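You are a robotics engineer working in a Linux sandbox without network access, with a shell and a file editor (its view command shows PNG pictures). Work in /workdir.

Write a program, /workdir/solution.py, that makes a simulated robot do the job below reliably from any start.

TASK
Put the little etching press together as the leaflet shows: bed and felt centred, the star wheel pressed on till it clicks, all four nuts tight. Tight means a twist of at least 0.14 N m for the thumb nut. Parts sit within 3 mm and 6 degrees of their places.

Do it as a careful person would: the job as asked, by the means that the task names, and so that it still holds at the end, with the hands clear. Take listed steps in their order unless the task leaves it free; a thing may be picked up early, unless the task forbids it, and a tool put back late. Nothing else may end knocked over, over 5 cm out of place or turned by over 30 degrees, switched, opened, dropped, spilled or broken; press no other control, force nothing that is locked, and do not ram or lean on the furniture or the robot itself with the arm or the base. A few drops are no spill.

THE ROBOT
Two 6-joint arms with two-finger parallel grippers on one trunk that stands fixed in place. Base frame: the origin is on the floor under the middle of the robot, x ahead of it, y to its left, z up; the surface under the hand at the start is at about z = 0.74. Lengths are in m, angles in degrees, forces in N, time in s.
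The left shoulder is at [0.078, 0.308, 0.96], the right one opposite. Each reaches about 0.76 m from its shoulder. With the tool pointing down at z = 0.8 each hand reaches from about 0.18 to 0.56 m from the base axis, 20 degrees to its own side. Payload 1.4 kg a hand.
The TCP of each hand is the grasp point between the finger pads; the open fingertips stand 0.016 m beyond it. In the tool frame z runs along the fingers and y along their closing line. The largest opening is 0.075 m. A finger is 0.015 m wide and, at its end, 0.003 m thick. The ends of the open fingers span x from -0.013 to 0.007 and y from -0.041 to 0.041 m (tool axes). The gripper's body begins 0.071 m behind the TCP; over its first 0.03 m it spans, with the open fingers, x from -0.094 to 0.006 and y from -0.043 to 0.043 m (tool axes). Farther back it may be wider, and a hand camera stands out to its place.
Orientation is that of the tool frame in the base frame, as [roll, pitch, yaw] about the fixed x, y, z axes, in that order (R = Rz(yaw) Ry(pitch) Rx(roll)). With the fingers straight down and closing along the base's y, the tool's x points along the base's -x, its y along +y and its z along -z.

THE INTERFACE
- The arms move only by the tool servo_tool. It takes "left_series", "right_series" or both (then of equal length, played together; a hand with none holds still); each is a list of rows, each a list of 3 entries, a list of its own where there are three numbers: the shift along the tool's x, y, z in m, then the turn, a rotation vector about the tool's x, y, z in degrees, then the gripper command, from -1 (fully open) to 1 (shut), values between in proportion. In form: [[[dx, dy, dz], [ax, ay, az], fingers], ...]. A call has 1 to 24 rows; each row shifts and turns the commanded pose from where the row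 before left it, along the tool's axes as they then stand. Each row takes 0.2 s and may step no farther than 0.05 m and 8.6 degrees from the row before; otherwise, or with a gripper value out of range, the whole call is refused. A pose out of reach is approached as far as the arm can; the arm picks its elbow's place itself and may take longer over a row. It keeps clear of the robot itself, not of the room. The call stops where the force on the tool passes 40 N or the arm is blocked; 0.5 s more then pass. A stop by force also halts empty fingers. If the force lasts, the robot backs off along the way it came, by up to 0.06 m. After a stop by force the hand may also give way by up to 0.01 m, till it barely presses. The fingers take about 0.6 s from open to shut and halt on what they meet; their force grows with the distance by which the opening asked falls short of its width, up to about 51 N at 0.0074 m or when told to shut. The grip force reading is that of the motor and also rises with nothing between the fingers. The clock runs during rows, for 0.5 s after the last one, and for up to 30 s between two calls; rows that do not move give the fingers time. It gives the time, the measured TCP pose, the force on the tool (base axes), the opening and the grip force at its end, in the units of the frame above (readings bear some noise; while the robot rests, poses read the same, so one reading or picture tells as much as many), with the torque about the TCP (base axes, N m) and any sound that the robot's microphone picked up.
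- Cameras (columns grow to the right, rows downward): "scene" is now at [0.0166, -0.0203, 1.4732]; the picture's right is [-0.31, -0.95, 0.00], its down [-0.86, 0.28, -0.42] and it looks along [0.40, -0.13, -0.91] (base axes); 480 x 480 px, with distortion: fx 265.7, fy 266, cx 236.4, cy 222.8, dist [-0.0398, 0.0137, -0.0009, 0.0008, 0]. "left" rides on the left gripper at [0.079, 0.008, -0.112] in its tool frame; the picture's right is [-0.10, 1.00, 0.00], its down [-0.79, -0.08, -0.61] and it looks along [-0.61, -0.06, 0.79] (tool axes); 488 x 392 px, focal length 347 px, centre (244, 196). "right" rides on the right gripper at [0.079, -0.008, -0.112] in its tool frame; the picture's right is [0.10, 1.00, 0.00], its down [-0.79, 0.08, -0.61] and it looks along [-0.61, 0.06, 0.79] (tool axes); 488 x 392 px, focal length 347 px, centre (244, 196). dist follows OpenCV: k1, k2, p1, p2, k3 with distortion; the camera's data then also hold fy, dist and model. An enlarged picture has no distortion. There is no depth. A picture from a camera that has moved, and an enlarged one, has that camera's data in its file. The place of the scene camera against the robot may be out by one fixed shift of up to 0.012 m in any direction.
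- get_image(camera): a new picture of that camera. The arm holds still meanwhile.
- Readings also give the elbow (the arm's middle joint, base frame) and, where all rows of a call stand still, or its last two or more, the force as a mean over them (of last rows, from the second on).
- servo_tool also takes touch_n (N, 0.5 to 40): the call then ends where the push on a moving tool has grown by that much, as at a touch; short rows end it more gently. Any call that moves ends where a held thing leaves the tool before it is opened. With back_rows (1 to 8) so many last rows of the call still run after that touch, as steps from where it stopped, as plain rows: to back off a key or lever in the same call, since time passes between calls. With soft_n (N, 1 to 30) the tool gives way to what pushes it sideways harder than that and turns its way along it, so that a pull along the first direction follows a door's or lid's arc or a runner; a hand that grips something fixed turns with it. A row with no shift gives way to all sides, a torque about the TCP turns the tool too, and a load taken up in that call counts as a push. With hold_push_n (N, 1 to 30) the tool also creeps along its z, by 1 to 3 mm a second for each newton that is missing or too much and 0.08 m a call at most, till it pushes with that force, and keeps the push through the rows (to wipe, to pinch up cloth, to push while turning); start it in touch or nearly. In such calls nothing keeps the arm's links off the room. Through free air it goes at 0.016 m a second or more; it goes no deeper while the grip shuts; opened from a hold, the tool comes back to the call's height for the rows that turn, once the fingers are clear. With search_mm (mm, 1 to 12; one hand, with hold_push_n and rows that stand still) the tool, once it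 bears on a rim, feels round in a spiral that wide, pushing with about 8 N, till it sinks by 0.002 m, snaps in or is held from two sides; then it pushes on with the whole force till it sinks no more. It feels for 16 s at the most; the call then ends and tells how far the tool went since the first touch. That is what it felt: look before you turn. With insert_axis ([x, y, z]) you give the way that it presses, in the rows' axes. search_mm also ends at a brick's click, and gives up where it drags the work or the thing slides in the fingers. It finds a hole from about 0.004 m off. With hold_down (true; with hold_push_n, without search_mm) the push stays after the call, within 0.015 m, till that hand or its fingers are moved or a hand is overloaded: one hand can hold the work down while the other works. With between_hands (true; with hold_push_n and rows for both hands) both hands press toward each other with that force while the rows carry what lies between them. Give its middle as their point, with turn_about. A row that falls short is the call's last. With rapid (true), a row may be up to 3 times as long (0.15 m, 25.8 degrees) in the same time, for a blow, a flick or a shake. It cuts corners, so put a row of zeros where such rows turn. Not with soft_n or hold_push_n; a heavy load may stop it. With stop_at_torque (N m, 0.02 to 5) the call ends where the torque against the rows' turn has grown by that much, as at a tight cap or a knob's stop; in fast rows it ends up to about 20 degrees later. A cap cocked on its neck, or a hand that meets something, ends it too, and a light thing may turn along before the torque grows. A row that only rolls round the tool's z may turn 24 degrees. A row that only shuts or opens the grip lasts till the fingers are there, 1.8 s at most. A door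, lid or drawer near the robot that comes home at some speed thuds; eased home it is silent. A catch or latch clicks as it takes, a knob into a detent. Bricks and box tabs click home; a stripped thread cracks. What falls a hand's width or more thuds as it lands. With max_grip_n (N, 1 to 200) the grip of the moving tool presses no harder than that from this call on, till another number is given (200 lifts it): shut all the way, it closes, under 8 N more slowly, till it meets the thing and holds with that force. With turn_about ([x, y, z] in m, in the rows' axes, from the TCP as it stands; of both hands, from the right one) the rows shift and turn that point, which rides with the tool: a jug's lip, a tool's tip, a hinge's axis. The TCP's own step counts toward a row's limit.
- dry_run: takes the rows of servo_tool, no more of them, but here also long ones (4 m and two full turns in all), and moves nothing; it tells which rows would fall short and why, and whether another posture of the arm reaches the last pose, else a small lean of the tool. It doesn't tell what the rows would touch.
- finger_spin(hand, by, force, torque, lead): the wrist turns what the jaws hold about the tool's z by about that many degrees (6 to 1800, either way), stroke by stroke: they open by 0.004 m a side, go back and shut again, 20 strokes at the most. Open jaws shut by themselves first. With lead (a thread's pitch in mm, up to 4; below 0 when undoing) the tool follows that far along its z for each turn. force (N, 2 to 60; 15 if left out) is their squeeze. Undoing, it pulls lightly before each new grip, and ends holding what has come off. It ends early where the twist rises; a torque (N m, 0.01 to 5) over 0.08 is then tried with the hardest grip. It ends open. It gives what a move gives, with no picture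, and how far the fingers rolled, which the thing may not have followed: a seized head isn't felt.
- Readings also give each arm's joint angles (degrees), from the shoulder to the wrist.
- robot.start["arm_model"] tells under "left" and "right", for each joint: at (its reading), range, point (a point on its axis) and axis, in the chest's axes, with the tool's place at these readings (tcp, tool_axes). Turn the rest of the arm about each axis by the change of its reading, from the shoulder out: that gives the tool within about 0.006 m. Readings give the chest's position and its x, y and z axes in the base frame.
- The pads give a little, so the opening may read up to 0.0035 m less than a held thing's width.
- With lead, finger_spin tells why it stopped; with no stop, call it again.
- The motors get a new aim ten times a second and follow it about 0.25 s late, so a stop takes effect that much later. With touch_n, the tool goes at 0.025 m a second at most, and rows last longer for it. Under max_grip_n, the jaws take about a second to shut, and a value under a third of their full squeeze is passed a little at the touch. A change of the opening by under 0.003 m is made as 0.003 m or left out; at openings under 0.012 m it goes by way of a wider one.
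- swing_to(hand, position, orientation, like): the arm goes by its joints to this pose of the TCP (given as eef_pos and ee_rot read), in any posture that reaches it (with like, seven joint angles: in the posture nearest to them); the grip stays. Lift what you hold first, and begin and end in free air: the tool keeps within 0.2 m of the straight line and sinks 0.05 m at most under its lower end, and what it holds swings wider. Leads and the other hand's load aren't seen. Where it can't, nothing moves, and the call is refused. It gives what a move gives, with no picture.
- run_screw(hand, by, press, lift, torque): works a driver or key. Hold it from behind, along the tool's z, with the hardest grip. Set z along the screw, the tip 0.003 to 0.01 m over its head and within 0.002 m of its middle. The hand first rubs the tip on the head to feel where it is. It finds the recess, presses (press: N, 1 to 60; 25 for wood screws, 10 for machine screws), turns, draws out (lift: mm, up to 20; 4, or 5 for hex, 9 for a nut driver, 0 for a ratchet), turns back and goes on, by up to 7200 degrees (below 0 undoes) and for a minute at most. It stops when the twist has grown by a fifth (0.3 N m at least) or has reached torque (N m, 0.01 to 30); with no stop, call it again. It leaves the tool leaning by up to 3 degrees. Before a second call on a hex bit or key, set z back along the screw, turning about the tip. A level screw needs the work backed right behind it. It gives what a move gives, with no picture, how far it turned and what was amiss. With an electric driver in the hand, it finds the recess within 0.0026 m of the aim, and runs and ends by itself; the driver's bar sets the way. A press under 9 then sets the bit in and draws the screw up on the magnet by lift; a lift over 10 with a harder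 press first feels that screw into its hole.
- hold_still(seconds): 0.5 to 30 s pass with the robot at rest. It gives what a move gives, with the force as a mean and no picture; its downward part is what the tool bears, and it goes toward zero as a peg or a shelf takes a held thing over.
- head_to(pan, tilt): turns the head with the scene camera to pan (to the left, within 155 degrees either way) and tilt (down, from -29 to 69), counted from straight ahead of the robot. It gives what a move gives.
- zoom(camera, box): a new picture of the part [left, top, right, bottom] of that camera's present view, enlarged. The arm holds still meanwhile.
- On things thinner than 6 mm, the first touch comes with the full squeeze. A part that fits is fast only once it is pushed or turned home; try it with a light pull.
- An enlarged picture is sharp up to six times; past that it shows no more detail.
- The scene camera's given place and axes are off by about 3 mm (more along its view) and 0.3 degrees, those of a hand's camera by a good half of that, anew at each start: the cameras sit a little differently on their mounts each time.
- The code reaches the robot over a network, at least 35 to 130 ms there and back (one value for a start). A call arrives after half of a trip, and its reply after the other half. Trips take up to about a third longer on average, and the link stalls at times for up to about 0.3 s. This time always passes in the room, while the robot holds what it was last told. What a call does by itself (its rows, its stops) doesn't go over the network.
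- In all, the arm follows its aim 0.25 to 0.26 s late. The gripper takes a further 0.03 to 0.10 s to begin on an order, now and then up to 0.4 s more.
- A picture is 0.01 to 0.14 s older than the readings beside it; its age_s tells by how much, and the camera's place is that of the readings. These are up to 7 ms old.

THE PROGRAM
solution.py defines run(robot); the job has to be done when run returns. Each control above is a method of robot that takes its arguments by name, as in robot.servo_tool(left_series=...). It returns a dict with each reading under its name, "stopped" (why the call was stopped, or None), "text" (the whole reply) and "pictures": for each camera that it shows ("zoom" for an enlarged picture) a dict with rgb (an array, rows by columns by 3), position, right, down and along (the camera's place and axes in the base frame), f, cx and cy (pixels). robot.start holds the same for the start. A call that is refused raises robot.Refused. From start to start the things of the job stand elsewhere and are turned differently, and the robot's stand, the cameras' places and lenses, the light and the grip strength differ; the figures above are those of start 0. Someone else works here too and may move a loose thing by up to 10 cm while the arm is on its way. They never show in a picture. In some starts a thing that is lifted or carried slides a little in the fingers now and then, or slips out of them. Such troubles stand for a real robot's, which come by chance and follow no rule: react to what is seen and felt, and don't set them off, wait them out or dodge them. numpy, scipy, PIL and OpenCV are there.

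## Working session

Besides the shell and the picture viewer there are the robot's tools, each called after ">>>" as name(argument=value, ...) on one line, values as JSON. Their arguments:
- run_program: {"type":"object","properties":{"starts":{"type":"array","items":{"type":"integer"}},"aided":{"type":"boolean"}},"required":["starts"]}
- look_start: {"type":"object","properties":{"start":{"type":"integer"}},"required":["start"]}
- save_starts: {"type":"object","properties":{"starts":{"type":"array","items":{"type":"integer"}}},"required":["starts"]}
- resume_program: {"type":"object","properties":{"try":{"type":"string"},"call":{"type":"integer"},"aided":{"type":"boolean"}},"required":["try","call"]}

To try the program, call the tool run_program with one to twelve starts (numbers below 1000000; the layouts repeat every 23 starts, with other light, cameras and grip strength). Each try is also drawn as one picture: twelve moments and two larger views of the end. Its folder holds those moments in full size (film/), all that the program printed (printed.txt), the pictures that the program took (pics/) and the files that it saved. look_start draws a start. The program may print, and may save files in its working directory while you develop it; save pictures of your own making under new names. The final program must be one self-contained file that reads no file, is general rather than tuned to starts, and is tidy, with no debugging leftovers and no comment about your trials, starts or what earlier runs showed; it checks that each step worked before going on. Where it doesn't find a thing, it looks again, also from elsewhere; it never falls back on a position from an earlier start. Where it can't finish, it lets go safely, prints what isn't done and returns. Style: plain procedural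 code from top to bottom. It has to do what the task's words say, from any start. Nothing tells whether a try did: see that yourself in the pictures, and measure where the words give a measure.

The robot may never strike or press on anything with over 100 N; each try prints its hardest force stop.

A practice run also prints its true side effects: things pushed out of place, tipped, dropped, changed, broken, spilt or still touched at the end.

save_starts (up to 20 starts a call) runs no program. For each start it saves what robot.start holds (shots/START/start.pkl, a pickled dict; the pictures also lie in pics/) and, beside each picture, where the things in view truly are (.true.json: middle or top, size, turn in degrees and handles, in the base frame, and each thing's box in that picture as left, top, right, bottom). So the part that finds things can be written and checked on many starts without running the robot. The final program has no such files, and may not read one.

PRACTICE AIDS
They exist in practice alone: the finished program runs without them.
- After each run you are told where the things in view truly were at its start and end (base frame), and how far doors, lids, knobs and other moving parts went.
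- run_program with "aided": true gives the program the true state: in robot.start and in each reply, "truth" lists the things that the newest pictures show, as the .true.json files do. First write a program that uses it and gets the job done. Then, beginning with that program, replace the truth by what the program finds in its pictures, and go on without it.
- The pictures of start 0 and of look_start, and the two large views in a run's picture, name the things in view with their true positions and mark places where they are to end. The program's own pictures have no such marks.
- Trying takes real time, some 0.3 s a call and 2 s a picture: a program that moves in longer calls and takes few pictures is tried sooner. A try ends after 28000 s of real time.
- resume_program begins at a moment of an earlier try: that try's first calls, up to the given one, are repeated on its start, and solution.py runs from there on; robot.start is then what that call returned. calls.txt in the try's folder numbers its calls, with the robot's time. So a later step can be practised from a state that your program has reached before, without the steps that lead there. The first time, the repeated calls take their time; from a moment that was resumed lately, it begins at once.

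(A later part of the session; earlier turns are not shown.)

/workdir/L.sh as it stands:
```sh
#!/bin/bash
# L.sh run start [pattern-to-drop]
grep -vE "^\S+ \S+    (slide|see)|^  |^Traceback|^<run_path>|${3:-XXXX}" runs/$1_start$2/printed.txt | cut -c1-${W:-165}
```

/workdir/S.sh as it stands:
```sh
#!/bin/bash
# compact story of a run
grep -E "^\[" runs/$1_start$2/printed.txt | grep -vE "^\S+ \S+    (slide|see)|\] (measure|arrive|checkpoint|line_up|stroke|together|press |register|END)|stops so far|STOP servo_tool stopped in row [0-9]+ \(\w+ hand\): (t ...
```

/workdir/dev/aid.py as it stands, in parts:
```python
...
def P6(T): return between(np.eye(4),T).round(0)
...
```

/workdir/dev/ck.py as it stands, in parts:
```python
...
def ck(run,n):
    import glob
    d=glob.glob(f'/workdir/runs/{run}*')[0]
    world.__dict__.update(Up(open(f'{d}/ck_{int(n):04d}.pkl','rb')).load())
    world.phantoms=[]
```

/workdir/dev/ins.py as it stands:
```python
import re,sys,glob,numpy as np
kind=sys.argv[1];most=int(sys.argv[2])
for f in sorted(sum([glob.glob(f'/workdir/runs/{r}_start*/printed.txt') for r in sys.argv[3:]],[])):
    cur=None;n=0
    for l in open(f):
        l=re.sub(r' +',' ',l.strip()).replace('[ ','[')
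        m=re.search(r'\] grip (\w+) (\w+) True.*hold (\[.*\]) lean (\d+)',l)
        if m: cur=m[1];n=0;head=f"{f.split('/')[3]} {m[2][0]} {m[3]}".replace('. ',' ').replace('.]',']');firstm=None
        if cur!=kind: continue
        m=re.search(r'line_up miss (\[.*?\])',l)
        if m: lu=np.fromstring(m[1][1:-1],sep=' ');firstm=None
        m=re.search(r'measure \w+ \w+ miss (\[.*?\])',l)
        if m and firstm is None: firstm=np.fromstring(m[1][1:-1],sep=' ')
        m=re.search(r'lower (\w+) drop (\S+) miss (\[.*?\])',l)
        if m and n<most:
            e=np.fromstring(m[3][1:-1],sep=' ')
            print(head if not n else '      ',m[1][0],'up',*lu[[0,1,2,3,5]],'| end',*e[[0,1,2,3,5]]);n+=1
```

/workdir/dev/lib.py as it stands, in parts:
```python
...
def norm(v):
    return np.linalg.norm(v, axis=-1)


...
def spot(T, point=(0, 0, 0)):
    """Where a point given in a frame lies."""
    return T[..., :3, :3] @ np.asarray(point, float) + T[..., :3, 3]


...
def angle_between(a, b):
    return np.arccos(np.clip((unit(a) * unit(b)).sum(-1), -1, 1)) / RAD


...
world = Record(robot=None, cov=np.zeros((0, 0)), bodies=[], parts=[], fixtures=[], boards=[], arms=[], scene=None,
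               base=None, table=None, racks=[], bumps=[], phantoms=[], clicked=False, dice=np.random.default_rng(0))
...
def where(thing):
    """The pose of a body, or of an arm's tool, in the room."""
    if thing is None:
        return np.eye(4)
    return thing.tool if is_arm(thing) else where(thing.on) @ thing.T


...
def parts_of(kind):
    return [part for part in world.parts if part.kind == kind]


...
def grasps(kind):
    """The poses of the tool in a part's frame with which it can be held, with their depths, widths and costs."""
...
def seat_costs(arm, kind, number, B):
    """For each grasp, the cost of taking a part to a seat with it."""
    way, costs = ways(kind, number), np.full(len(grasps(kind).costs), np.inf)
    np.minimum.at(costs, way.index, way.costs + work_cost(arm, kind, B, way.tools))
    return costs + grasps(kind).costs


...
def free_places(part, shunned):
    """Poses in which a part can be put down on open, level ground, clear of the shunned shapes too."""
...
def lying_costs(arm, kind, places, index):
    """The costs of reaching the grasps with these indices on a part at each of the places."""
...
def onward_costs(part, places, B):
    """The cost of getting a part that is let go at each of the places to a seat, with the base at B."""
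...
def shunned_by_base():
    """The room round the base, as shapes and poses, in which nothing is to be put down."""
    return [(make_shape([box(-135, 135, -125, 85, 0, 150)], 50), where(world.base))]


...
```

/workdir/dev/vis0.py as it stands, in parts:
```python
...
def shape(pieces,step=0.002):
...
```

```bash
cd /workdir; python3 dev/ins.py top 4 033 034 035 036 037 038 2>&1 | cut -c1-150 | head -70; echo; python3 dev/ins.py drive 3 034 036 037 038 | cut -c1-150
```

```text
033_start12 r [0 5 11 116 116 -21] F up 0.2 0.4 -41.8 0.1 0.3 | end -0.9 0.8 -37.6 0.3 0.5
       F up -0.2 0.5 -43.1 0.0 0.1 | end -0.8 0.2 -37.5 0.2 0.4
       F up 0.3 -0.2 -42.8 0.1 0.1 | end -1.1 0.3 -37.3 0.8 0.7
       T up 0.3 -1.2 -42.5 0.2 -0.1 | end -0.5 0.1 -6.0 0.4 0.4
033_start13 r [0 5 11 116 116 -21] T up 0.0 -0.4 -42.8 -0.2 0.1 | end -0.6 0.5 -5.9 0.3 0.5
033_start17 r [-2 5 11 114 110 -10] F up 0.4 -0.3 -43.2 -0.1 -0.2 | end -1.0 -0.4 -33.2 1.7 0.2
       F up -0.2 0.4 -42.7 -0.1 0.1 | end -1.0 -0.3 -33.4 1.3 0.3
       F up -0.0 -0.1 -42.8 -0.1 -0.1 | end -0.3 0.8 -39.9 0.0 -0.2
       F up -0.3 -1.5 -43.7 -0.3 0.2 | end -0.6 -0.2 -34.6 1.9 -0.0
034_start0 r [0 5 11 116 116 -21] T up -0.4 -0.2 -43.7 -0.1 -0.1 | end -0.6 -0.8 -3.3 0.1 -1.0
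034_start2 r [0 11 12 122 122 -11] T up -0.1 -0.5 -43.8 -0.1 0.1 | end 0.1 -0.3 -5.1 0.0 -0.0
034_start5 r [0 5 11 116 116 -21] F up 0.0 0.2 -44.3 0.1 0.1 | end -2.2 -2.3 -31.3 6.1 2.2
       T up -0.3 0.3 -44.4 -0.0 -0.1 | end -0.1 -0.1 -2.4 0.0 0.3
034_start8 r [0 5 11 116 116 -21] T up 0.0 -0.1 -43.5 -0.3 -0.1 | end 0.0 -1.1 1.4 0.4 0.1
037_start18 r [0 11 12 122 122 -11] T up -0.5 0.0 -44.2 0.1 -0.0 | end 0.7 -0.8 -3.1 0.1 -0.5
037_start20 r [0 5 11 116 116 -21] T up 0.4 0.0 -43.6 -0.1 0.3 | end 1.2 -0.6 -5.6 0.0 0.1
037_start21 r [0 5 11 116 116 -21] T up 0.1 0.3 -43.8 0.1 -0.0 | end -0.2 -1.5 -6.3 -0.6 0.3
037_start22 r [0 5 11 116 116 -21] T up -0.0 -0.7 -42.7 0.2 0.3 | end -0.3 -5.4 -4.5 1.6 0.2
037_start23 r [0 5 11 116 116 -21] T up 0.4 -0.0 -42.4 0.1 -0.3 | end 0.8 1.5 -5.3 0.5 0.4
037_start30 r [0 5 11 116 116 -21] T up -0.1 0.2 -44.1 0.1 -0.1 | end 0.2 0.1 -4.9 0.3 0.7
038_start24 r [0 5 11 116 116 -21] F up 0.1 -0.6 -44.2 0.1 -0.1 | end 1.2 -0.1 -33.1 -8.2 2.3
038_start24 r [0 5 11 116 116 -21] F up -0.5 0.3 -41.6 -0.1 -0.2 | end -0.8 3.8 -9.9 0.8 -0.6
       F up 0.0 -0.1 -43.5 0.2 0.1 | end -1.1 3.7 -9.3 1.2 -0.5
       F up -0.2 -2.9 -42.6 -0.1 0.1 | end -0.8 -3.0 -15.5 -1.1 0.5
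       F up 0.8 1.3 -43.5 0.2 0.2 | end -1.4 3.5 -9.9 0.9 0.6
038_start24 r [0 5 11 116 116 -21] F up -0.5 0.0 -44.0 0.1 -0.0 | end -0.0 1.7 -20.2 0.7 -0.0
       F up -0.6 0.4 -42.9 -0.2 -0.1 | end -0.1 1.1 -19.2 1.0 0.2
       F up -0.1 -1.1 -43.6 0.3 0.2 | end -0.3 1.1 -14.6 -0.2 -0.2
       F up 0.2 0.6 -44.4 1.3 0.0 | end 0.1 2.6 -10.4 0.1 0.1
038_start24 r [0 5 11 116 116 -21] F up 0.3 0.0 -43.2 -0.1 0.3 | end 0.4 -0.7 -31.4 -11.4 0.3
038_start24 r [0 5 11 116 116 -21] F up -0.1 0.8 -45.3 -0.1 -0.1 | end -0.0 2.1 -22.1 0.3 -0.1
       F up -0.4 0.2 -42.6 -0.2 -0.2 | end -0.0 1.3 -21.9 -0.4 0.6
       F up -0.2 -1.2 -43.5 0.2 -0.0 | end -0.6 0.7 -19.7 -1.4 -0.1
       F up 0.8 1.1 -43.5 0.0 0.1 | end -0.2 0.6 -20.2 0.7 0.3
038_start24 r [0 5 11 116 116 -21] T up 0.7 0.2 -44.8 0.1 -0.2 | end -0.5 -0.7 -3.0 -0.8 -0.3
038_start33 r [0 5 11 116 116 -21] F up 0.1 0.6 -43.1 0.1 -0.1 | end 0.0 -2.9 -22.5 -0.9 -0.3
       F up -0.2 -0.4 -42.0 0.0 -0.1 | end 0.1 -2.7 -22.4 -0.9 0.1
       F up 0.1 -1.0 -42.4 -0.2 2.7 | end 0.7 -2.1 -23.0 -0.8 0.9
       F up 0.4 0.8 -43.2 -0.2 -0.1 | end 1.3 -1.9 -22.1 -0.8 1.1
038_start33 r [0 5 11 116 116 -21] F up -0.2 0.5 -42.0 -0.1 0.1 | end 0.6 1.0 -35.2 6.1 -2.2
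038_start33 r [0 5 11 116 116 -21] F up -0.2 0.6 -44.0 -0.1 -0.1 | end -0.3 1.5 -35.4 4.5 -0.1
       F up 0.0 -1.9 -43.6 -0.0 0.2 | end -0.0 -1.4 -36.0 -0.8 0.6
       T up -0.3 -1.1 -41.9 -0.0 -0.1 | end 0.4 -0.0 -5.1 -0.0 -0.7
038_start34 r [0 11 12 122 122 -11] F up -0.0 0.3 -42.4 -0.1 -0.1 | end -1.7 -1.3 -35.9 -0.7 0.6
       T up -0.4 -0.5 -44.3 -0.1 0.4 | end -0.7 -3.4 -2.3 -0.4 -1.2

034_start0 r [0 -11 12 -122 122 11] T up 0.3 0.0 -88.8 0.1 -0.3 | end -0.2 -0.6 -35.7 -0.1 -0.5
034_start15 r [0 -11 12 -122 122 11] F up -0.1 0.2 -88.7 0.1 -0.1 | end 3.1 -1.3 -78.2 4.0 -3.2
       T up -0.6 0.7 -87.5 -0.0 -0.0 | end 0.6 -0.5 -33.0 1.2 -0.6
034_start2 r [0 -11 12 -122 122 11] T up 0.3 -0.3 -86.8 -0.0 -0.2 | end -0.5 -0.5 -38.0 0.7 -0.1
034_start4 r [0 -11 12 -122 122 11] T up -0.4 0.1 -88.8 0.2 0.0 | end 0.2 0.8 -28.9 2.3 -1.1
034_start5 r [0 -11 12 -122 122 11] T up -0.5 -0.1 -88.7 -0.1 -0.1 | end -1.0 0.1 -34.3 0.2 0.2
034_start6 r [0 -11 12 -122 122 11] F up -0.4 0.5 -88.5 0.3 -0.2 | end 0.8 1.7 -46.1 0.1 0.1
       F up -0.6 -0.5 -89.2 0.3 0.1 | end 0.6 1.5 -49.6 -0.3 -1.2
       F up -0.8 -1.7 -87.0 0.0 0.2 | end 0.4 1.9 -49.8 -0.4 -1.2
034_start8 r [-2 -11 12 -118 116 0] T up 0.1 -0.2 -87.7 0.4 0.1 | end 0.6 0.4 -30.1 1.4 -0.7
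037_start18 r [0 -11 12 -122 122 11] F up -0.3 0.2 -88.6 0.4 0.2 | end 1.4 -1.6 -77.3 4.7 -2.9
       T up -0.3 0.6 -87.5 0.0 0.0 | end 1.3 -0.9 -31.6 1.5 -0.3
037_start20 r [0 -11 12 -122 122 11] T up 0.6 0.3 -89.5 0.0 0.1 | end 0.8 0.3 -34.3 8.8 -0.9
037_start21 r [-0 -10 15 -122 122 11] T up 0.1 -0.4 -88.4 0.2 0.0 | end 0.9 0.8 -35.7 0.1 -0.9
037_start22 r [0 -11 12 -122 122 11] F up 0.0 -0.5 -88.7 -0.2 0.1 | end -1.5 -0.1 -78.4 7.2 2.3
       T up -0.1 0.4 -88.6 0.3 0.1 | end -0.2 -0.7 -29.1 0.1 -0.7
037_start23 r [0 -11 12 -122 122 11] F up 0.2 -0.4 -89.5 0.3 -0.1 | end -2.6 -1.9 -77.5 4.7 3.1
       F up -0.2 -0.3 -88.9 -0.1 -0.1 | end -2.3 -2.2 -76.9 4.7 2.3
       F up 0.6 -0.9 -87.2 0.1 0.2 | end -1.7 -1.4 -78.5 7.0 3.0
037_start23 r [-2 -11 12 -118 116 0] F up 0.1 0.2 -88.3 -0.1 -0.2 | end -2.7 -0.9 -78.0 5.0 2.6
       F up -0.0 -0.6 -88.8 -0.2 -0.1 | end -0.7 -0.2 -80.6 1.0 0.0
       F up -0.3 -0.7 -88.5 -0.0 0.1 | end -1.3 0.7 -80.2 1.0 0.1
037_start23 r [-4 -11 11 -114 110 -10] F up 0.7 0.4 -89.4 0.0 -0.1 | end -1.8 -1.1 -76.6 6.2 1.6
       F up 0.0 -0.2 -89.2 -0.2 0.0 | end -1.6 1.6 -78.7 7.6 5.3
       F up 0.6 -0.8 -88.7 0.1 0.1 | end -0.3 -0.9 -53.9 -0.2 0.5
037_start23 l [0 11 12 122 122 -11] T up -0.1 0.5 -88.4 -0.2 -0.0 | end 1.0 0.1 -33.5 0.1 0.9
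037_start30 r [0 -11 12 -122 122 11] F up -0.4 -0.2 -88.5 -0.1 0.2 | end -1.2 3.0 -80.2 2.4 0.5
       F up 0.5 -0.6 -89.0 -0.1 -0.1 | end -1.1 -0.7 -78.0 0.8 -0.2
       T up -0.5 -1.5 -90.4 -0.2 -0.1 | end -3.1 -5.5 -39.3 -4.3 -1.5
038_start24 r [-0 -10 15 -122 122 11] T up -0.2 0.4 -88.1 0.2 0.2 | end 0.6 -1.5 -38.1 -0.6 0.0
038_start26 l [-2 -5 11 -114 110 10] T up 0.1 -0.3 -88.3 0.0 -0.1 | end -0.5 -0.3 -35.9 0.9 0.5
038_start33 r [0 -11 12 -122 122 11] T up -0.3 -0.3 -88.1 0.0 -0.1 | end 0.8 0.4 -34.5 2.2 -0.8
038_start34 r [0 -11 12 -122 122 11] F up -0.0 0.2 -88.9 -0.0 0.2 | end 5.0 0.5 -74.3 0.4 1.3
       F up 0.2 0.7 -89.0 0.1 -0.1 | end -1.3 -0.6 -77.9 5.2 2.3
038_start34 r [0 -11 12 -122 122 11] F up 0.0 0.2 -89.3 0.2 -0.2 | end -0.9 0.5 -80.0 0.6 0.4
       F up -0.0 -0.4 -86.3 0.1 0.0 | end -3.1 -1.1 -77.8 4.9 3.3
038_start34 r [0 -11 12 -122 122 11] F up 0.1 0.3 -87.3 0.1 0.0 | end -0.6 1.0 -80.7 0.5 0.0
       F up 0.7 -0.3 -88.3 0.1 -0.1 | end -0.6 0.5 -80.6 0.1 0.2
       T up 0.6 -1.2 -89.0 0.3 0.0 | end 2.5 -2.7 -34.2 0.9 -1.4
038_start39 r [0 -11 12 -122 122 11] T up -0.1 -0.6 -89.8 -0.1 -0.1 | end -0.7 0.0 -28.9 0.7 0.4
038_start42 l [-2 -11 12 -118 116 0] F up 0.2 0.2 -89.4 0.0 0.2 | end -1.0 0.3 -78.3 8.8 2.1
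038_start42 l [0 -11 12 -122 122 11] F up -0.3 0.7 -87.7 0.2 0.1 | end -0.5 0.5 -80.0 2.5 -0.0
       T up -0.1 -0.5 -87.8 0.2 0.1 | end -0.7 0.6 -29.1 -0.3 0.3
```

```bash
cd /workdir; W=170 ./L.sh 038 33 | awk -F'[][ ]' '$2>=815 && $2<=880' | cut -c1-150; ls runs/038_start33 | grep -E "v_08[2-6]" | tr '\n' ' '
```

```text
[815 t1428] arrive [ 3.   0.5  2.9  0.1 -0.6  0.3] 
[817 t1430] arrive [ 0.3 -1.   0.7 -0.3  0.3  0.3] 
[818 t1432] arrive [ 0.8  0.1  0.5 -0.  -0.   0.1] 
[820 t1436] grip top right True cost 2.9 open 29.3 hold [  0.   5.  11. 116. 116. -21.] lean 22 
[825 t1447] measure True top miss [ -4.8   2.9 -55.5   0.7   0.    0.3] in hand [  -1.    0.   12. -117. -117.   20.] 
[826 t1450] arrive [ 2.4  0.9  1.8  0.2 -0.5 -0.5] 
[828 t1450] measure True top miss [ -2.4  -0.2 -48.8   0.4   0.   -0.3] in hand [  -1.    0.   12. -117. -117.   20.] 
[829 t1453] arrive [ 0.1 -0.7  1.5 -0.   0.2 -0.1] 
[831 t1453] measure True top miss [  0.8   0.1 -41.8  -0.2   0.    0.1] in hand [  -1.    0.   12. -117. -117.   20.] 
[832 t1456] arrive [ 0.5 -0.3  0.4  0.1 -0.1 -0.1] 
[832 t1456] line_up miss [  0.1   0.6 -43.1   0.1   0.   -0.1] 
[834 t1461]   STOP servo_tool stopped in row 6 (right hand): touch
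[836 t1461] measure False top miss [  0.   -3.  -22.6  -1.2   0.   -0.3] in hand [  -1.    0.   12. -117. -117.   20.] 
[837 t1463]   STOP servo_tool stopped in row 4 (right hand): touch
[839 t1463] measure False top miss [  0.   -2.9 -22.5  -0.9   0.   -0.3] in hand [  -1.    0.   12. -117. -117.   20.] 
[839 t1463] lower False drop 0.0 miss [  0.   -2.9 -22.5  -0.9   0.   -0.3] 
[842 t1467] measure False top miss [ -1.4   1.1 -51.2   0.6   0.   -0.1] in hand [  -1.    0.   12. -117. -117.   20.] 
[845 t1475] measure False top miss [ -2.3   1.9 -51.6   0.6   0.    0.1] in hand [  -1.    0.   12. -117. -117.   20.] 
[848 t1485] arrive [ 1.5  1.4  2.3  0.3 -0.5 -0.4] 
[850 t1485] measure False top miss [ -1.    0.1 -48.1   0.3   0.   -0.5] in hand [  -1.    1.   12. -117. -117.   20.] 
[851 t1488] arrive [-0.  -0.1  1.7 -0.  -0.3 -0.3] 
[853 t1488] measure False top miss [  0.1  -0.7 -40.8   0.2   0.   -0.2] in hand [  -1.    1.   12. -117. -117.   20.] 
[854 t1492] arrive [-0.3  0.3  1.5  0.1 -0.1 -0.1] 
[854 t1492] line_up miss [ -0.2  -0.4 -42.    0.    0.   -0.1] 
[856 t1496]   STOP servo_tool stopped in row 5 (right hand): touch
[858 t1496] measure False top miss [  0.1  -2.6 -22.4  -0.8   0.    0.2] in hand [  -1.    1.   12. -117. -117.   20.] 
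[859 t1498]   STOP servo_tool stopped in row 4 (right hand): touch
[861 t1498] measure False top miss [  0.1  -2.7 -22.4  -0.9   0.    0.1] in hand [  -1.    1.   12. -117. -117.   20.] 
[861 t1498] lower False drop 0.0 miss [  0.1  -2.7 -22.4  -0.9   0.    0.1] 
[864 t1503] measure False top miss [ -0.8   1.  -51.2   0.5   0.   -0. ] in hand [  -1.    1.   12. -117. -117.   20.] 
[865 t1505] arrive [ 2.2  1.8  3.8  0.1 -0.8 -0. ] 
[867 t1505] measure False top miss [ -2.1   1.2 -46.7   0.7   0.   -0.1] in hand [  -1.    1.   12. -117. -117.   20.] 
[868 t1508] arrive [ 0.6  0.5  1.   0.1  0.1 -0.1] 
[870 t1508] measure True top miss [  0.1  -1.  -42.4  -0.2   0.    2.7] in hand [  -1.    1.   12. -114. -120.   20.] 
[870 t1508] line_up miss [  0.1  -1.  -42.4  -0.2   0.    2.7] 
[872 t1514]   STOP servo_tool stopped in row 4 (right hand): touch
[874 t1514] measure False top miss [  0.5  -2.2 -23.   -0.7   0.    0.7] in hand [  -1.    1.   12. -114. -120.   20.] 
[875 t1516]   STOP servo_tool stopped in row 4 (right hand): touch
[877 t1516] measure False top miss [  0.7  -2.1 -23.   -0.8   0.    0.9] in hand [  -1.    1.   12. -114. -120.   20.] 
[877 t1516] lower False drop 0.0 miss [  0.7  -2.1 -23.   -0.8   0.    0.9] 
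[880 t1520] measure False top miss [ -2.1   2.5 -54.1   0.4   0.   -0.1] in hand [  -1.    1.   12. -114. -120.   20.] 
v_0822_right_top.jpg v_0825_right_top.jpg v_0827_right_top.jpg v_0828_scene_top.jpg v_0830_right_top.jpg v_0831_scene_top.jpg v_0835_right_top.jpg v_0836_scene_top.jpg v_0838_right_top.jpg v_0839_scene_top.jpg v_0842_right_top.jpg v_0845_left_top.jpg v_0849_right_top.jpg v_0850_scene_top.jpg v_0852_right_top.jpg v_0853_scene_top.jpg v_0857_right_top.jpg v_0858_scene_top.jpg v_0860_right_top.jpg v_0861_scene_top.jpg v_0864_right_top.jpg v_0866_right_top.jpg v_0867_scene_top.jpg v_0869_right_top.jpg 
```

```bash
cd /workdir; cat src/80* src/65*
```

```text
# ---------------------------------------------------------------- moving the base

CARRY_HEIGHT = 24


def flat(T):
    """The pose of the base on the table that is nearest to T."""
    return shift([*spot(T)[:2], TABLE + FEET]) @ turn(Z, yaw_of(T))


def straight_path(goal):
    here = flat(where(world.base))
    step = between(here, goal)
    return nudge(here, step * np.linspace(0, 1, int(max(norm(step[:3]) / 8, abs(step[5]) / 3)) + 3)[:, None])


def blockers(poses, wheel=False):
    """The loose parts that lie in the way of the base, with its wheel if asked, at any of these poses."""
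    return [part for part in loose_parts() if base_room(poses, [(part.shape, where(part))], wheel).min() < 8]


def post_picks(arm, corner, path):
    """The best ways for an arm to hold a post all along a path of the base."""
    options, found = handles(), []
    some = np.flatnonzero(options.corners == corner)
    tools = path[:, None] @ options.poses[some]
    costs = options.costs[some] + reach_cost(arm, tools, [(CARRY_HEIGHT + 8) * Z]).max(0)
    things = obstacles(arm, [world.base])
    for i in cheapest(costs, 12):
        hold, width = options.poses[some[i]], options.widths[some[i]]
        passes = np.concatenate([tools[[0, -1], i], lifted(tools[:, i], CARRY_HEIGHT)])
        if clearance(gripper_shape(round(width + 10)), passes, things).min() > 8:
            found.append(Record(arm=arm, hold=hold, square=hold, width=width, span=width, cost=costs[i]))
    return found


def hands_apart(left, right, path):
    """The least distance between the two arms while they carry the base along a path."""
    room = 30.0
    for B in path[[0, len(path) // 2, -1]]:
        first, second = ([(gripper_shape(round(pick.width + 10)), B @ pick.hold)] + limbs(pick.arm, solve(pick.arm, B @ pick.hold))
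                         for pick in (left, right))
        room = min([room] + [clearance(shape, T[None], second, 30)[0] for shape, T in first])
    return room


def carry_picks(path):
    """The grasps with which both hands carry the base along a path; or None."""
    pairs = [(left, right) for corner in range(4) for left, right in
             itertools.product(post_picks(world.arms[0], corner, path), post_picks(world.arms[1], 3 - corner, path))]
    for left, right in sorted(pairs, key=lambda pair: pair[0].cost + pair[1].cost)[:40]:
        if hands_apart(left, right, path) > 25:
            return [left, right]


def together(arms, holds, path, loaded=True):
    """Move the hands that hold the base along a path of it; unless they are to stay loaded, they end up slack."""
    aims, fade = [], np.linspace(1, 0, len(path))[1:, None]
    for arm, hold in zip(arms, holds):
        tools = nudge(path[1:] @ hold, fade * between(path[0] @ hold, arm.tool))
        lead = between(forward(arm, arm.read), arm.aim) * (1 + 0 * fade if loaded else fade)
        poses = nudge(aims_for(arm, solve(arm, tools)), lead)
        aims.append((arm, np.concatenate([poses, poses[-1:]])))
    return servo(aims)


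def find_base(arm):
    """Look where the base has got to on the table."""
    base, expected = world.base, flat(where(world.base))
    restart(base, expected, six((6, 0.3), (0.05, 4)))
    base.found = True
    if not look(arm.camera, [base]) or base.last.score < 0.66:
        for arm in world.arms:
            park(arm)
        base.found = False
        search(surroundings(shift([50 * X + 50 * Y, -50 * X - 50 * Y]) @ expected), [base])
        if not base.found:
            raise Trouble('the base is not where it was left')
        base.T = nearest_twin('base', base.T, expected)
    look(world.scene, [base])


def haul(picks, path):
    """Carry the base along a path with two hands, or pull it with one."""
    arms = [pick.arm for pick in picks]
    try:
        if all(grip(world.base, pick) for pick in picks):
            holds = [inverse(path[0]) @ arm.tool for arm in arms]
            high = lifted(path, CARRY_HEIGHT if len(arms) == 2 else 8)
            together(arms, holds, nudge(path[0], between(path[0], high[0]) * np.linspace(0, 1, 8)[:, None]))
            together(arms, holds, high[[0] * 5])
            if not together(arms, holds, high):
                together(arms, holds, high[[-1] * 4])
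            there = flat(arms[0].tool @ inverse(holds[0]))
            if norm(between(there, path[-1])[:2]) < 15:
                there = path[-1]
            together(arms, holds, nudge(there, between(path[0], high[0]) * np.linspace(1, 0.15, 12)[:, None]), False)
    finally:
        holding = [arm for arm in arms if arm.load]
        for arm in holding:
            let_go(arm, None)
        for arm in holding:
            withdraw(arm)
    find_base(arms[-1])


def pull_nearer():
    """Pull the base some way by one post, to where both hands can take it; False if there is no such way."""
    here, options = flat(where(world.base)), []
    fixed = [(body.shape, body.T) for body in world.boards + world.fixtures]
    for corner, length in itertools.product(range(4), (50, 90)):
        path = straight_path(here @ shift(length * unit([(corner // 2 - 0.5) * 168, (corner % 2 - 0.5) * 73, 0])))
        gain = spot(here)[0] - spot(path[-1])[0]
        if gain > 10 and stands_safely(path[-1], 10) and base_room(path[2:], fixed, False).min() > 6:
            cost = min(carry_costs(path[-1:])[0, 0], 60) - gain / 20
            options += [(cost + pick.cost, pick, path) for arm in world.arms for pick in post_picks(arm, corner, path)]
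    if options:
        _, pick, path = min(options, key=lambda option: option[0])
        clear_and_haul([pick], path, path[2:])
    return bool(options)


def clear_and_haul(picks, path, swept):
    """Move the base along a path, unless a part that lies where it sweeps has to be set aside first."""
    for part in blockers(swept):
        return get_at(part, [(FOOTPRINTS[1], T) for T in path], path[-1])
    haul(picks, path)


def move_base(goals):
    """Move the base to the first of these poses that it can be carried to, or else nearer; False if it stays."""
    for goal in goals:
        path = straight_path(goal)
        picks = carry_picks(path)
        if picks:
            clear_and_haul(picks, path, np.concatenate([lifted(path, CARRY_HEIGHT - 4), path[-1:]]))
            return True
    return pull_nearer()


def place_base():
    """Bring the base to where the arms can best work on it."""
    places = stances()
    costs = job_costs(places)
    for _ in range(10):
        find_missing()
        goals = better_stances(places, costs)
        if not len(goals) or not move_base(goals):
            return


# ---------------------------------------------------------------- getting to know the place

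# A hand's camera sees best this far above its axis, clear of the fingers.
ABOVE_FINGERS = 13


def parts_of(kind):
    return [part for part in world.parts if part.kind == kind]


def list_parts():
    for kind in LOOKS:
        for _ in SEATS.get(kind, [None]):
            world.parts.append(add_body(np.eye(4), six(1, 1), kind=kind, shape=SHAPES[kind], found=False,
                                        sought=False, seated=False, number=None, twist=0.0, drags=[], tight=False))
    world.base = world.parts[0]


def overview():
    """A sharp view from the head of all that the arms can reach."""
    return panorama(np.array(list(itertools.product(range(230, 811, 29), range(-640, 621, 30), (740, 860))), float))


def survey():
    """Find the table, the parts and whatever else stands about."""
    world.fixtures, world.red = [], np.zeros((2, 2))
    for part in world.parts:
        part.found = False
    for arm in world.arms:
        park(arm)
    view = world.overview = overview()
    map_table(view)
    search(view, world.parts[:3])
    if not world.base.found:
        raise Trouble('the base is not to be found')
    map_clutter(view, 'white grey black', 25000)
    search(view, world.parts)
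    map_clutter(view, 'blue red brown brass grey white black', 5000)
    note_red_mark(view)
    world.racks = [(part.shape, where(part)) for part in world.parts if part.found and part.kind in RACKED]


def note_red_mark(view):
    """Count the red and all visible pixels at the two places where the base's mark may be."""
    T, C = where(world.base), where(view.camera)
    for count, side in zip(world.red, (-1, 1)):
        points = apply(T, np.array([[x, side * 51, z] for x in range(-24, 25, 3) for z in (5, 6.5, 8)]))
        facing = side * T[:3, 1] @ unit(spot(C) - points[0])
        uv = pixels(view, apply(inverse(C), points)).astype(int)
        seen = in_sight(points, spot(C), screens(world.base, view)) & ((uv >= 0) & (uv < view.size)).all(1)
        count += max(facing - 0.1, 0) * np.array([tinted(view, 'red brown')[uv[seen, 1], uv[seen, 0]].sum(), seen.sum()])


def settle_red_side():
    """Turn the base's frame so that its red mark is on the side of -y; say whether that is certain."""
    votes = 3 * world.red[:, 0] - world.red[:, 1]
    if votes[1] > votes[0]:
        world.base.T, world.red = world.base.T @ turn(Z, 180), world.red[::-1].copy()
    return abs(votes[0] - votes[1]) > 8


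def heading_to(arm, point):
    way = point - SHOULDER * [1, arm.side, 1]
    return np.arctan2(way[..., 1], way[..., 0]) / RAD


def vantage(arm, point, distance, aside=0.0, pitch=0.0, room=25):
    """A free pose of the tool whose camera looks at a point, as near as can be to the distance and turn asked."""
    changes = np.array(list(itertools.product((0, 30, 60, 100, 150), range(-60, 61, 15), range(-50, 51, 10))), float)
    changes = changes[np.argsort(norm(changes * [0.4, 0.6, 1]))]
    tools = pointing(heading_to(arm, point) + aside + changes[:, 1], pitch + changes[:, 2])
    cameras = tools @ arm.camera.T @ turn(X, ABOVE_FINGERS)
    tools = shift(point - (distance + changes[:, :1]) * cameras[:, :3, 2] - spot(cameras)) @ tools
    tools = tools[leeway(arm, tools) > 6][:150]
    free = np.flatnonzero(room_along(arm, solve(arm, tools), room + 1) > room) if len(tools) else []
    if not len(free):
        raise Trouble(f'no place for the {arm.name} hand to look from')
    return tools[free[0]]


def calibrate(arm):
    """Learn an arm's errors by looking at the base and at the parts around it from several sides."""
    good = 0
    for distance, aside, pitch in ((330, 0, 0), (260, 45, 15), (260, -45, -10), (300, 20, 25), (300, -20, 10)):
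        travel(arm, vantage(arm, spot(where(world.base), 60 * Z), distance, aside, pitch, 30 if good else 60))
        view = world.view = zoom(arm.camera, np.zeros(2), arm.camera.size)
        if sight(world.base, view):
            good += 1
            note_red_mark(view)
            for part in world.parts[1:]:
                if part.found and try_fit(part, view).amount > 60:
                    sight(part, view, 0.62)
        if good == 3:
            return
    raise Trouble(f'the {arm.name} hand does not see the base')


def missing():
    return [part for part in world.parts if not part.found]


def surroundings(poses):
    """A sharp view from the head of what lies around some poses."""
    around = np.array(list(itertools.product(range(-156, 157, 26), range(-156, 157, 26), (TABLE, TABLE + 120))), float)
    return panorama(np.concatenate([around + spot(T) * [1, 1, 0] for T in poses]))


def follow_base(view):
    """See whether the base, with all that is on it, has been pushed to another place nearby; if so, take that."""
    base, was = world.base, world.base.T
    stays, best = try_fit(base, view, six((2, 0.01), (0.01, 1))), Record(score=0.0, T=was)
    if stays.score > 0.55 or stays.amount < 100:
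        return False
    for yaw, mm in [(yaw, 45) for yaw in range(-30, 31, 5)] + [(0, 4)]:
        base.T = nudge(was, np.r_[0 * Z, yaw * Z]) if mm > 4 else best.T
        found = fit(base.shape, base.T, np.diag(six((mm, 0.5), (0.05, 3)) ** 2), view, screens(base, view), 4)
        best = max(best, found, key=lambda fitted: fitted.score)
    base.T = was
    if best.score < max(0.55, stays.score + 0.15):
        return False
    restart(base, best.T, six((3, 0.3), (0.05, 2)))
    sight(base, view)
    return True


def review(view):
    """Check that the loose parts in a view are where they are thought to be, and search it for the lost ones."""
    if view.camera is world.scene:
        follow_base(view)
    for part in world.parts[bool(mounted()):]:
        if part.found and part.on is None:
            whole = edge_samples(part.shape, where(part), view, where(view.camera), []).weights.sum()
            if whole > 30 and not sight(part, view) and part.last.amount > 0.6 * whole and in_view(part, view):
                part.found = False
    search_seats(view)
    search(view, world.parts)
    search(view, world.parts, 0.64, True)


def search_seats(view):
    """Look whether a lost part that is due next has fallen onto its place on the press, or part of the way there."""
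    due = [kind for kind in SEATS if open_seats(kind)][:1]
    for part in [part for part in missing() if part.kind in due and world.base.found]:
        spins = turn(Z, np.arange(0, 90, 15) if part.kind == 'wheel' else [0])
        heights = shift(np.arange(0, ENTRY[part.kind] + 3, 6)[:, None] * way_out(part.kind))
        poses = np.concatenate([where(world.base) @ heights @ SEATS[part.kind][number] @ spin
                                for number in open_seats(part.kind) for spin in spins])
        things, best = screens(part, view), (0.6, None)
        for T in poses:
            taken = any(twin.found and alike(part.kind, where(twin), T, 9, 180) for twin in parts_of(part.kind))
            found = NOTHING if taken else fit(part.shape, T, np.diag(six(2, 3) ** 2), view, things, 1)
            if found.amount > 25 and found.score > best[0]:
                best = max(best, (found.score * np.sqrt(min(1, colour_share(part, found.T, view) / 0.7)), found.T),
                           key=lambda pair: pair[0])
        if best[1] is not None:
            restart(part, best[1], six(2, 3))
            part.found, part.sought = sight(part, view), False


def in_view(part, view):
    uv = pixels(view, apply(inverse(where(view.camera)) @ where(part), part.shape.corners))
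    return ((uv > 0) & (uv < view.size)).all() and view.rgb[uv[:, 1].astype(int), uv[:, 0].astype(int)].max(1).all()


def find_missing():
    """Look for newly lost parts: from the head where they last were, then everywhere, then with the hands."""
    def lost():
        return [part for part in missing() if not part.sought]

    if not lost():
        return
    for arm in world.arms:
        park(arm)
    poses = [where(part) for part in lost() if where(part)[2, 3] > 0]
    if poses:
        review(surroundings(poses))
    if lost():
        review(overview())
    places = [spot(T) for T in poses + [where(board) for board in world.boards]]
    places += [spot(where(world.base), x * X) for x in (60, -60)]
    for aside, place in itertools.product((0, 50, -50), places):
        for arm in sorted(world.arms, key=lambda arm: -arm.side * place[1]):
            if lost() and not arm.load:
                try:
                    travel(arm, vantage(arm, np.r_[place[:2], TABLE], 300, aside, -10, 40))
                except Trouble:
                    continue
                review(zoom(arm.camera, np.zeros(2), arm.camera.size))
                park(arm)
    for part in missing():
        part.sought = True


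def get_ready():
    """Find everything, and learn the errors of both arms."""
    survey()
    for arm in world.arms:
        use(arm)
        calibrate(arm)
    settle_red_side()
    map_table(world.overview)
```

```bash
cd /workdir; for s in 26 42; do echo == $s; W=150 ./S.sh 038 $s 'lower|release|STOP|hold_down|push_in' | awk -F'[][ ]' '$2<=720' | head -48; done; cat dev/ck.py
```

```text
== 26
[31 t61] [[101.05 101.05]
[31 t61] better_stances [] 
[43 t120] grip cheek left True cost 2.6 open 32.2 hold [ 23. 7. 109. 104. 104. -38.] lean 40 
[72 t163] grip cheek left True cost 2.6 open 32.6 hold [-23. 7. 109. 104. 104. -38.] lean 40 
[103 t213] grip guide left True cost 15.2 open 12.6 hold [ 0. 9. 12. 104. 104. -38.] lean 40 
[128 t252] grip guide left False cost 7.2 open 25.5 hold [ 0. -1. 15. 127. 127. -0.] lean 1 
[137 t263] grip guide left True cost 6.1 open 12.6 hold [ 0. 9. 12. 127. 127. -0.] lean 2 
[168 t307] grip drive left True cost 21.2 open 29.2 hold [ -2. -5. 11. -114. 110. 10.] lean 23 
[205 t381] grip wheel right True cost 11.4 open 20.4 hold [ -2. -2. 36. -144. -60. -53.] lean 40 
[261 t476] TEXT heard: snap
[274 t499] set_aside False bed [ 647. -157. 762. -0. 0. 88.] 
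[286 t522] draw_nearer True [ 635. -150. 756. 0. 1. 73.] 
[292 t530] follow_base False [524. 111. 744. -0. 0. -85.] 
[292 t530] set_aside False bed [ 638. -154. 758. 0. 0. 76.] 
[304 t552] draw_nearer True [ 624. -143. 757. 0. 1. 61.] 
[310 t560] follow_base False [524. 111. 744. -0. 0. -85.] 
[310 t560] set_aside False bed [ 627. -147. 758. -0. 0. 64.] 
[310 t560] draw_nearer False [ 627. -147. 758. -0. 0. 64.] 
[310 t560] set_aside False bed [ 627. -147. 758. -0. 0. 64.] 
[320 t580] grip felt right True cost 59.4 open 53.6 hold [ -55. 0. 15. -0. -180. -0.] lean 0 
[330 t591] put_down [ 545. -180. 757. -0. 0. 68.] 
[330 t591] set_aside True felt [ 549. -179. 755. 0. 1. 67.] 
[330 t591] set_aside False bed [ 627. -147. 758. -0. 0. 64.] 
[330 t591] draw_nearer False [ 627. -147. 758. -0. 0. 64.] 
[330 t591] set_aside False bed [ 627. -147. 758. -0. 0. 64.] 
[339 t603] grip felt right True cost 57.9 open 53.6 hold [ -61. 0. 15. -0. -180. -0.] lean 1 
[349 t619] put_down [ 432. -476. 742. 0. 0. 60.] 
[349 t619] set_aside True felt [ 431. -476. 742. -0. 1. 60.] 
[358 t636] grip bed right True cost 22.1 open 55.5 hold [-99. 0. 10. 0. 130. -0.] lean 49 
[419 t728] grip bed left True cost 4.5 open 55.5 hold [ 57. 0. 12. -0. -170. -0.] lean 9 
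[447 t764] set_aside False felt [ 429. -476. 742. -0. 1. 60.] 
[461 t792] draw_nearer True [ 425. -469. 737. -3. -0. 45.] 
[466 t796] follow_base False [524. 112. 744. -0. 0. -84.] 
[466 t796] set_aside False felt [ 421. -467. 746. 0. 0. 53.] 
[466 t796] draw_nearer False [ 421. -467. 746. 0. 0. 53.] 
[475 t814] grip felt right True cost 54.4 open 53.6 hold [ 1. 0. 15. 0. 180. 0.] lean 1 
[485 t826] put_down [ 432. -464. 742. 0. 0. 60.] 
[485 t826] set_aside True felt [ 429. -464. 743. -1. 1. 60.] 
[485 t826] set_aside False felt [ 429. -464. 743. -1. 1. 60.] 
[485 t826] draw_nearer False [ 429. -464. 743. -1. 1. 60.] 
[494 t840] grip felt right True cost 59.5 open 53.6 hold [ -61. 0. 15. -0. -180. -0.] lean 1 
[503 t850] put_down [ 428. -463. 742. -0. 1. 61.] 
[503 t850] set_aside True felt [ 426. -462. 742. -0. 1. 61.] 
[503 t850] set_aside False felt [ 426. -462. 742. -0. 1. 61.] 
[514 t869] draw_nearer True [ 422. -455. 737. -4. -1. 46.] 
[519 t873] follow_base False [524. 112. 744. -0. 0. -84.] 
[519 t873] set_aside False felt [ 417. -453. 746. 0. 0. 54.] 
[519 t873] draw_nearer False [ 417. -453. 746. 0. 0. 54.] 
== 42
[33 t58] [[78.42 78.42]
[33 t58] better_stances [([ 452., 120., -105.]), array([ 422., 120., -105.])] 
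[46 t121] grip nut left True cost 6.6 open 22.4 hold [ 0. 0. 16. -166. -69. -0.] lean 1 
[57 t141] put_down [432. 568. 747. 0. 0. 90.] 
[57 t141] set_aside True nut [432. 568. 747. 1. -0. 90.] cpu4
[57 t141] better_stances [([ 452., 120., -105.]), array([ 422., 120., -105.])] 
[68 t162] grip base left True cost 4.1 open 9.8 hold [-77. -35. 56. 179. -0. 16.] lean 10 
[78 t184] grip base right True cost 5.3 open 9.8 hold [ 85. 35. 53. -169. -0. 62.] lean 40 
[91 t203] haul miss [ 6.9 -2.7 -0.1 -0. 0. -0. ] 
[91 t203] better_stances [] 
[102 t228] grip cheek left True cost 2.6 open 32.2 hold [-23. 7. 109. 104. 104. -38.] lean 40 
[133 t277] grip cheek left True cost 2.6 open 32.2 hold [ 23. 7. 109. 104. 104. -38.] lean 40 
[164 t324] grip guide left True cost 8.5 open 12.3 hold [ 0. 2. 15. 122. 122. -11.] lean 10 
[195 t368] grip guide left True cost 9.4 open 12.6 hold [ -0. -9. 15. -127. -127. -0.] lean 1 
[228 t413] grip drive left False cost 18.9 open 40.6 hold [ -2. -11. 12. -118. 116. 0.] lean 15 
[238 t427] grip drive left True cost 18.1 open 29.4 hold [ -2. -11. 12. -118. 116. 0.] lean 15 
[264 t480] TROUBLE the drive has turned too far in the fingers 
[274 t497] put_down [384. 628. 755. 0. 10. 0.] 
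[284 t516] grip drive left True cost 17.4 open 29.4 hold [ 0. -11. 12. -122. 122. 11.] lean 10 
[338 t614] grip wheel right True cost 19.6 open 20.2 hold [ -9. -9. 36. -47. 113. 27.] lean 60 
[446 t784] follow_base False [ 478. 120. 744. 0. -0. -103.] 
[480 t847] follow_base False [ 479. 122. 744. -0. 0. -103.] 
[497 t847] follow_base False [ 479. 121. 744. -0. 0. -103.] 
[508 t881] grip wheel right True cost 21.9 open 21.6 hold [ -6. 3. 32. 51. 137. 4.] lean 40 
[520 t906] put_down [ 468. -500. 740. 0. 0. 0.] 
[520 t906] set_aside True wheel [ 469. -500. 740. -1. 1. 0.] 
[530 t924] grip wheel right True cost 10.3 open 20.4 hold [ -1. -1. 34. -151. -63. -41.] lean 29 
[577 t1000] set_aside False bed [ 643. -130. 762. -0. 0. 93.] 
[589 t1024] draw_nearer True [ 625. -127. 758. 1. 2. 78.] 
[595 t1032] follow_base False [ 479. 121. 744. -0. 0. -103.] 
[595 t1032] set_aside False bed [ 635. -131. 758. 0. 0. 80.] 
[607 t1053] draw_nearer True [ 622. -126. 754. -0. 0. 65.] 
[613 t1061] follow_base False [ 479. 121. 744. -0. 0. -103.] 
[613 t1061] set_aside False bed [ 627. -125. 758. 0. 0. 70.] 
[613 t1061] draw_nearer False [ 627. -125. 758. 0. 0. 70.] 
[613 t1061] set_aside False bed [ 627. -125. 758. 0. 0. 70.] 
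[624 t1082] grip felt right True cost 59.8 open 53.8 hold [ -61. 0. 15. -0. -180. -0.] lean 1 
[634 t1096] put_down [ 468. -476. 742. 0. 0. 0.] 
[634 t1096] set_aside True felt [ 468. -477. 740. -1. 1. -0.] 
[644 t1114] grip bed right True cost 12.7 open 55.2 hold [-65. 0. 12. 0. 140. -0.] lean 40 
[669 t1146] set_aside False felt [ 468. -477. 740. -1. 1. -0.] 
[669 t1146] draw_nearer False [ 468. -477. 740. -1. 1. -0.] 
[669 t1146] set_aside False felt [ 468. -477. 740. -1. 1. -0.] 
[669 t1146] TROUBLE no way to take the felt 
[676 t1159] follow_base False [ 479. 122. 744. -0. 0. -103.] 
[676 t1159] set_aside False felt [ 465. -473. 749. 3. -2. 178.] 
[676 t1159] draw_nearer False [ 465. -473. 749. 3. -2. 178.] 
[685 t1178] grip felt right True cost 53.6 open 53.8 hold [ -1. -0. 15. 180. 0. 0.] lean 1 
from off import *
def ck(run,n):
    import glob
    d=glob.glob(f'/workdir/runs/{run}*')[0]
    world.__dict__.update(Up(open(f'{d}/ck_{int(n):04d}.pkl','rb')).load())
    world.phantoms=[]
```

```bash
cd /workdir/dev; ls ../runs/038_start42/ck_* | tr '\n' ' ' | sed 's#../runs/038_start42/##g'; echo; ls ../runs/038_start26/ck_* | tr '\n' ' ' | sed 's#../runs/038_start26/##g'; cat > t4.py <<'E'
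from ck import *
import sys
ck(sys.argv[1],sys.argv[2])
B=where(world.base);print('base',P6(B))
for p in world.parts:
    if p.found and not p.seated: print(p.kind,P6(where(p)))
for b in world.boards: print('board',P6(b.T),b.shape.low,b.shape.high)
felt=parts_of('felt')[0];o=grasps('felt')
lean=angle_between(o.poses[:,:3,2],-Z);lean=np.minimum(lean,180-lean)
for arm in world.arms:
    c=seat_costs(arm,'felt',0,B)
    print(arm.name,{int(l):{int(d):round(c[(abs(lean-l)<1)&(o.depths==d)].min(initial=999),1) for d in np.unique(o.depths)} for l in range(0,60,10)})
places=free_places(felt,shunned_by_base());on=onward_costs(felt,places,B)
idx=np.arange(len(o.costs))
L=[lying_costs(a,'felt',places,idx).min(1) for a in world.arms]
seen=set()
for T,c,l,r in zip(places,on,*L):
    k=tuple(spot(T).round(0))
    if k in seen: continue
    seen.add(k);m=(norm(spot(places)-spot(T))<1)
    print(k,'onward',on[m].min().round(1),'L',L[0][m].min().round(1),'R',L[1][m].min().round(1))
E
python3 t4.py 038_start42 669
```

```text
ck_0033.pkl ck_0122.pkl ck_0155.pkl ck_0184.pkl ck_0216.pkl ck_0228.pkl ck_0264.pkl ck_0327.pkl ck_0476.pkl ck_0520.pkl ck_0577.pkl ck_0589.pkl ck_0607.pkl ck_0634.pkl ck_0669.pkl ck_0695.pkl ck_0719.pkl ck_0743.pkl ck_0768.pkl ck_0792.pkl ck_0793.pkl 
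ck_0031.pkl ck_0062.pkl ck_0093.pkl ck_0124.pkl ck_0128.pkl ck_0158.pkl ck_0193.pkl ck_0274.pkl ck_0286.pkl ck_0304.pkl ck_0330.pkl ck_0349.pkl ck_0408.pkl ck_0447.pkl ck_0461.pkl ck_0485.pkl ck_0503.pkl ck_0514.pkl ck_0537.pkl ck_0555.pkl ck_0566.pkl ck_0590.pkl ck_0601.pkl ck_0625.pkl ck_0638.pkl ck_0662.pkl ck_0673.pkl ck_0697.pkl ck_0708.pkl ck_0733.pkl ck_0746.pkl ck_0771.pkl ck_0782.pkl ck_0805.pkl ck_0817.pkl ck_0840.pkl ck_0850.pkl ck_0874.pkl ck_0883.pkl ck_0906.pkl ck_0917.pkl ck_0944.pkl ck_0955.pkl ck_0980.pkl ck_0992.pkl ck_1016.pkl ck_1027.pkl ck_1052.pkl ck_1063.pkl ck_1071.pkl ck_1083.pkl ck_1091.pkl ck_1103.pkl ck_1111.pkl ck_1123.pkl ck_1132.pkl ck_1153.pkl ck_1172.pkl ck_1193.pkl ck_1203.pkl ck_1215.pkl ck_1224.pkl ck_1233.pkl ck_1242.pkl ck_1254.pkl ck_1263.pkl ck_1274.pkl ck_1284.pkl ck_1287.pkl base [ 479.  122.  744.   -0.    0. -103.]
base [ 479.  122.  744.   -0.    0. -103.]
bridge [564. 331. 762.   0.  -1.  93.]
bridge [561. 442. 759.   0.  -0.  93.]
top [ 471. -122.  764.   -1.   -1.   94.]
block [455. 428. 763.   0.  -0. 120.]
block [506. 491. 763.   0.  -0.  41.]
nut [429. 483. 756.  -0.  -0.  10.]
nut [405. 298. 756.   0.  -0.   9.]
nut [381. 407. 756.  -0.  -0.   4.]
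nut [428. 572. 745.   1.  -0.  91.]
board [537. 374. 740.   0.   0.   1.] [-150. -120.    0.] [150. 120.   9.]
board [ 529. -146.  740.    0.    0.    2.] [-150. -120.    0.] [150. 120.   9.]
left {0: {2: np.float64(8.3), 8: np.float64(8.1), 12: np.float64(9.4), 15: np.float64(10.4)}, 10: {2: np.float64(8.4), 8: np.float64(8.2), 12: np.float64(9.2), 15: np.float64(11.4)}, 20: {2: np.float64(8.9), 8: np.float64(8.5), 12: np.float64(9.5), 15: np.float64(13.5)}, 30: {2: np.float64(9.4), 8: np.float64(9.1), 12: np.float64(10.2), 15: np.float64(15.2)}, 40: {2: np.float64(10.3), 8: np.float64(10.1), 12: np.float64(11.7), 15: np.float64(16.8)}, 50: {2: np.float64(13.7), 8: np.float64(14.1), 12: np.float64(17.8), 15: np.float64(25.4)}}
right {0: {2: np.float64(999.0), 8: np.float64(999.0), 12: np.float64(999.0), 15: np.float64(999.0)}, 10: {2: np.float64(999.0), 8: np.float64(999.0), 12: np.float64(999.0), 15: np.float64(999.0)}, 20: {2: np.float64(999.0), 8: np.float64(999.0), 12: np.float64(999.0), 15: np.float64(999.0)}, 30: {2: np.float64(9.9), 8: np.float64(8.9), 12: np.float64(10.2), 15: np.float64(15.0)}, 40: {2: np.float64(9.6), 8: np.float64(9.2), 12: np.float64(10.4), 15: np.float64(15.2)}, 50: {2: np.float64(10.4), 8: np.float64(10.0), 12: np.float64(11.2), 15: np.float64(16.0)}}
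(np.float64(552.0), np.float64(-344.0), np.float64(742.0)) onward 40.0 L inf R 7.6
(np.float64(468.0), np.float64(-512.0), np.float64(742.0)) onward 40.0 L inf R 7.6
(np.float64(468.0), np.float64(-464.0), np.float64(742.0)) onward 40.0 L inf R 7.6
(np.float64(468.0), np.float64(-404.0), np.float64(742.0)) onward 40.0 L inf R 7.6
(np.float64(468.0), np.float64(-344.0), np.float64(742.0)) onward 40.0 L inf R 7.6
(np.float64(540.0), np.float64(-428.0), np.float64(742.0)) onward 40.0 L inf R 7.6
(np.float64(528.0), np.float64(-380.0), np.float64(742.0)) onward 40.0 L inf R 7.6
(np.float64(432.0), np.float64(-368.0), np.float64(742.0)) onward 40.0 L inf R 7.6
(np.float64(432.0), np.float64(-428.0), np.float64(742.0)) onward 40.0 L inf R 7.6
(np.float64(432.0), np.float64(-488.0), np.float64(742.0)) onward 40.0 L inf R 7.6
(np.float64(516.0), np.float64(-500.0), np.float64(742.0)) onward 40.0 L inf R 7.6
(np.float64(504.0), np.float64(-320.0), np.float64(742.0)) onward 40.0 L inf R 7.6
```

View /workdir/runs/038_start42/film/05.png

```text
The path /workdir/runs/038_start42/film/05.png does not exist. Please provide a valid path.
```

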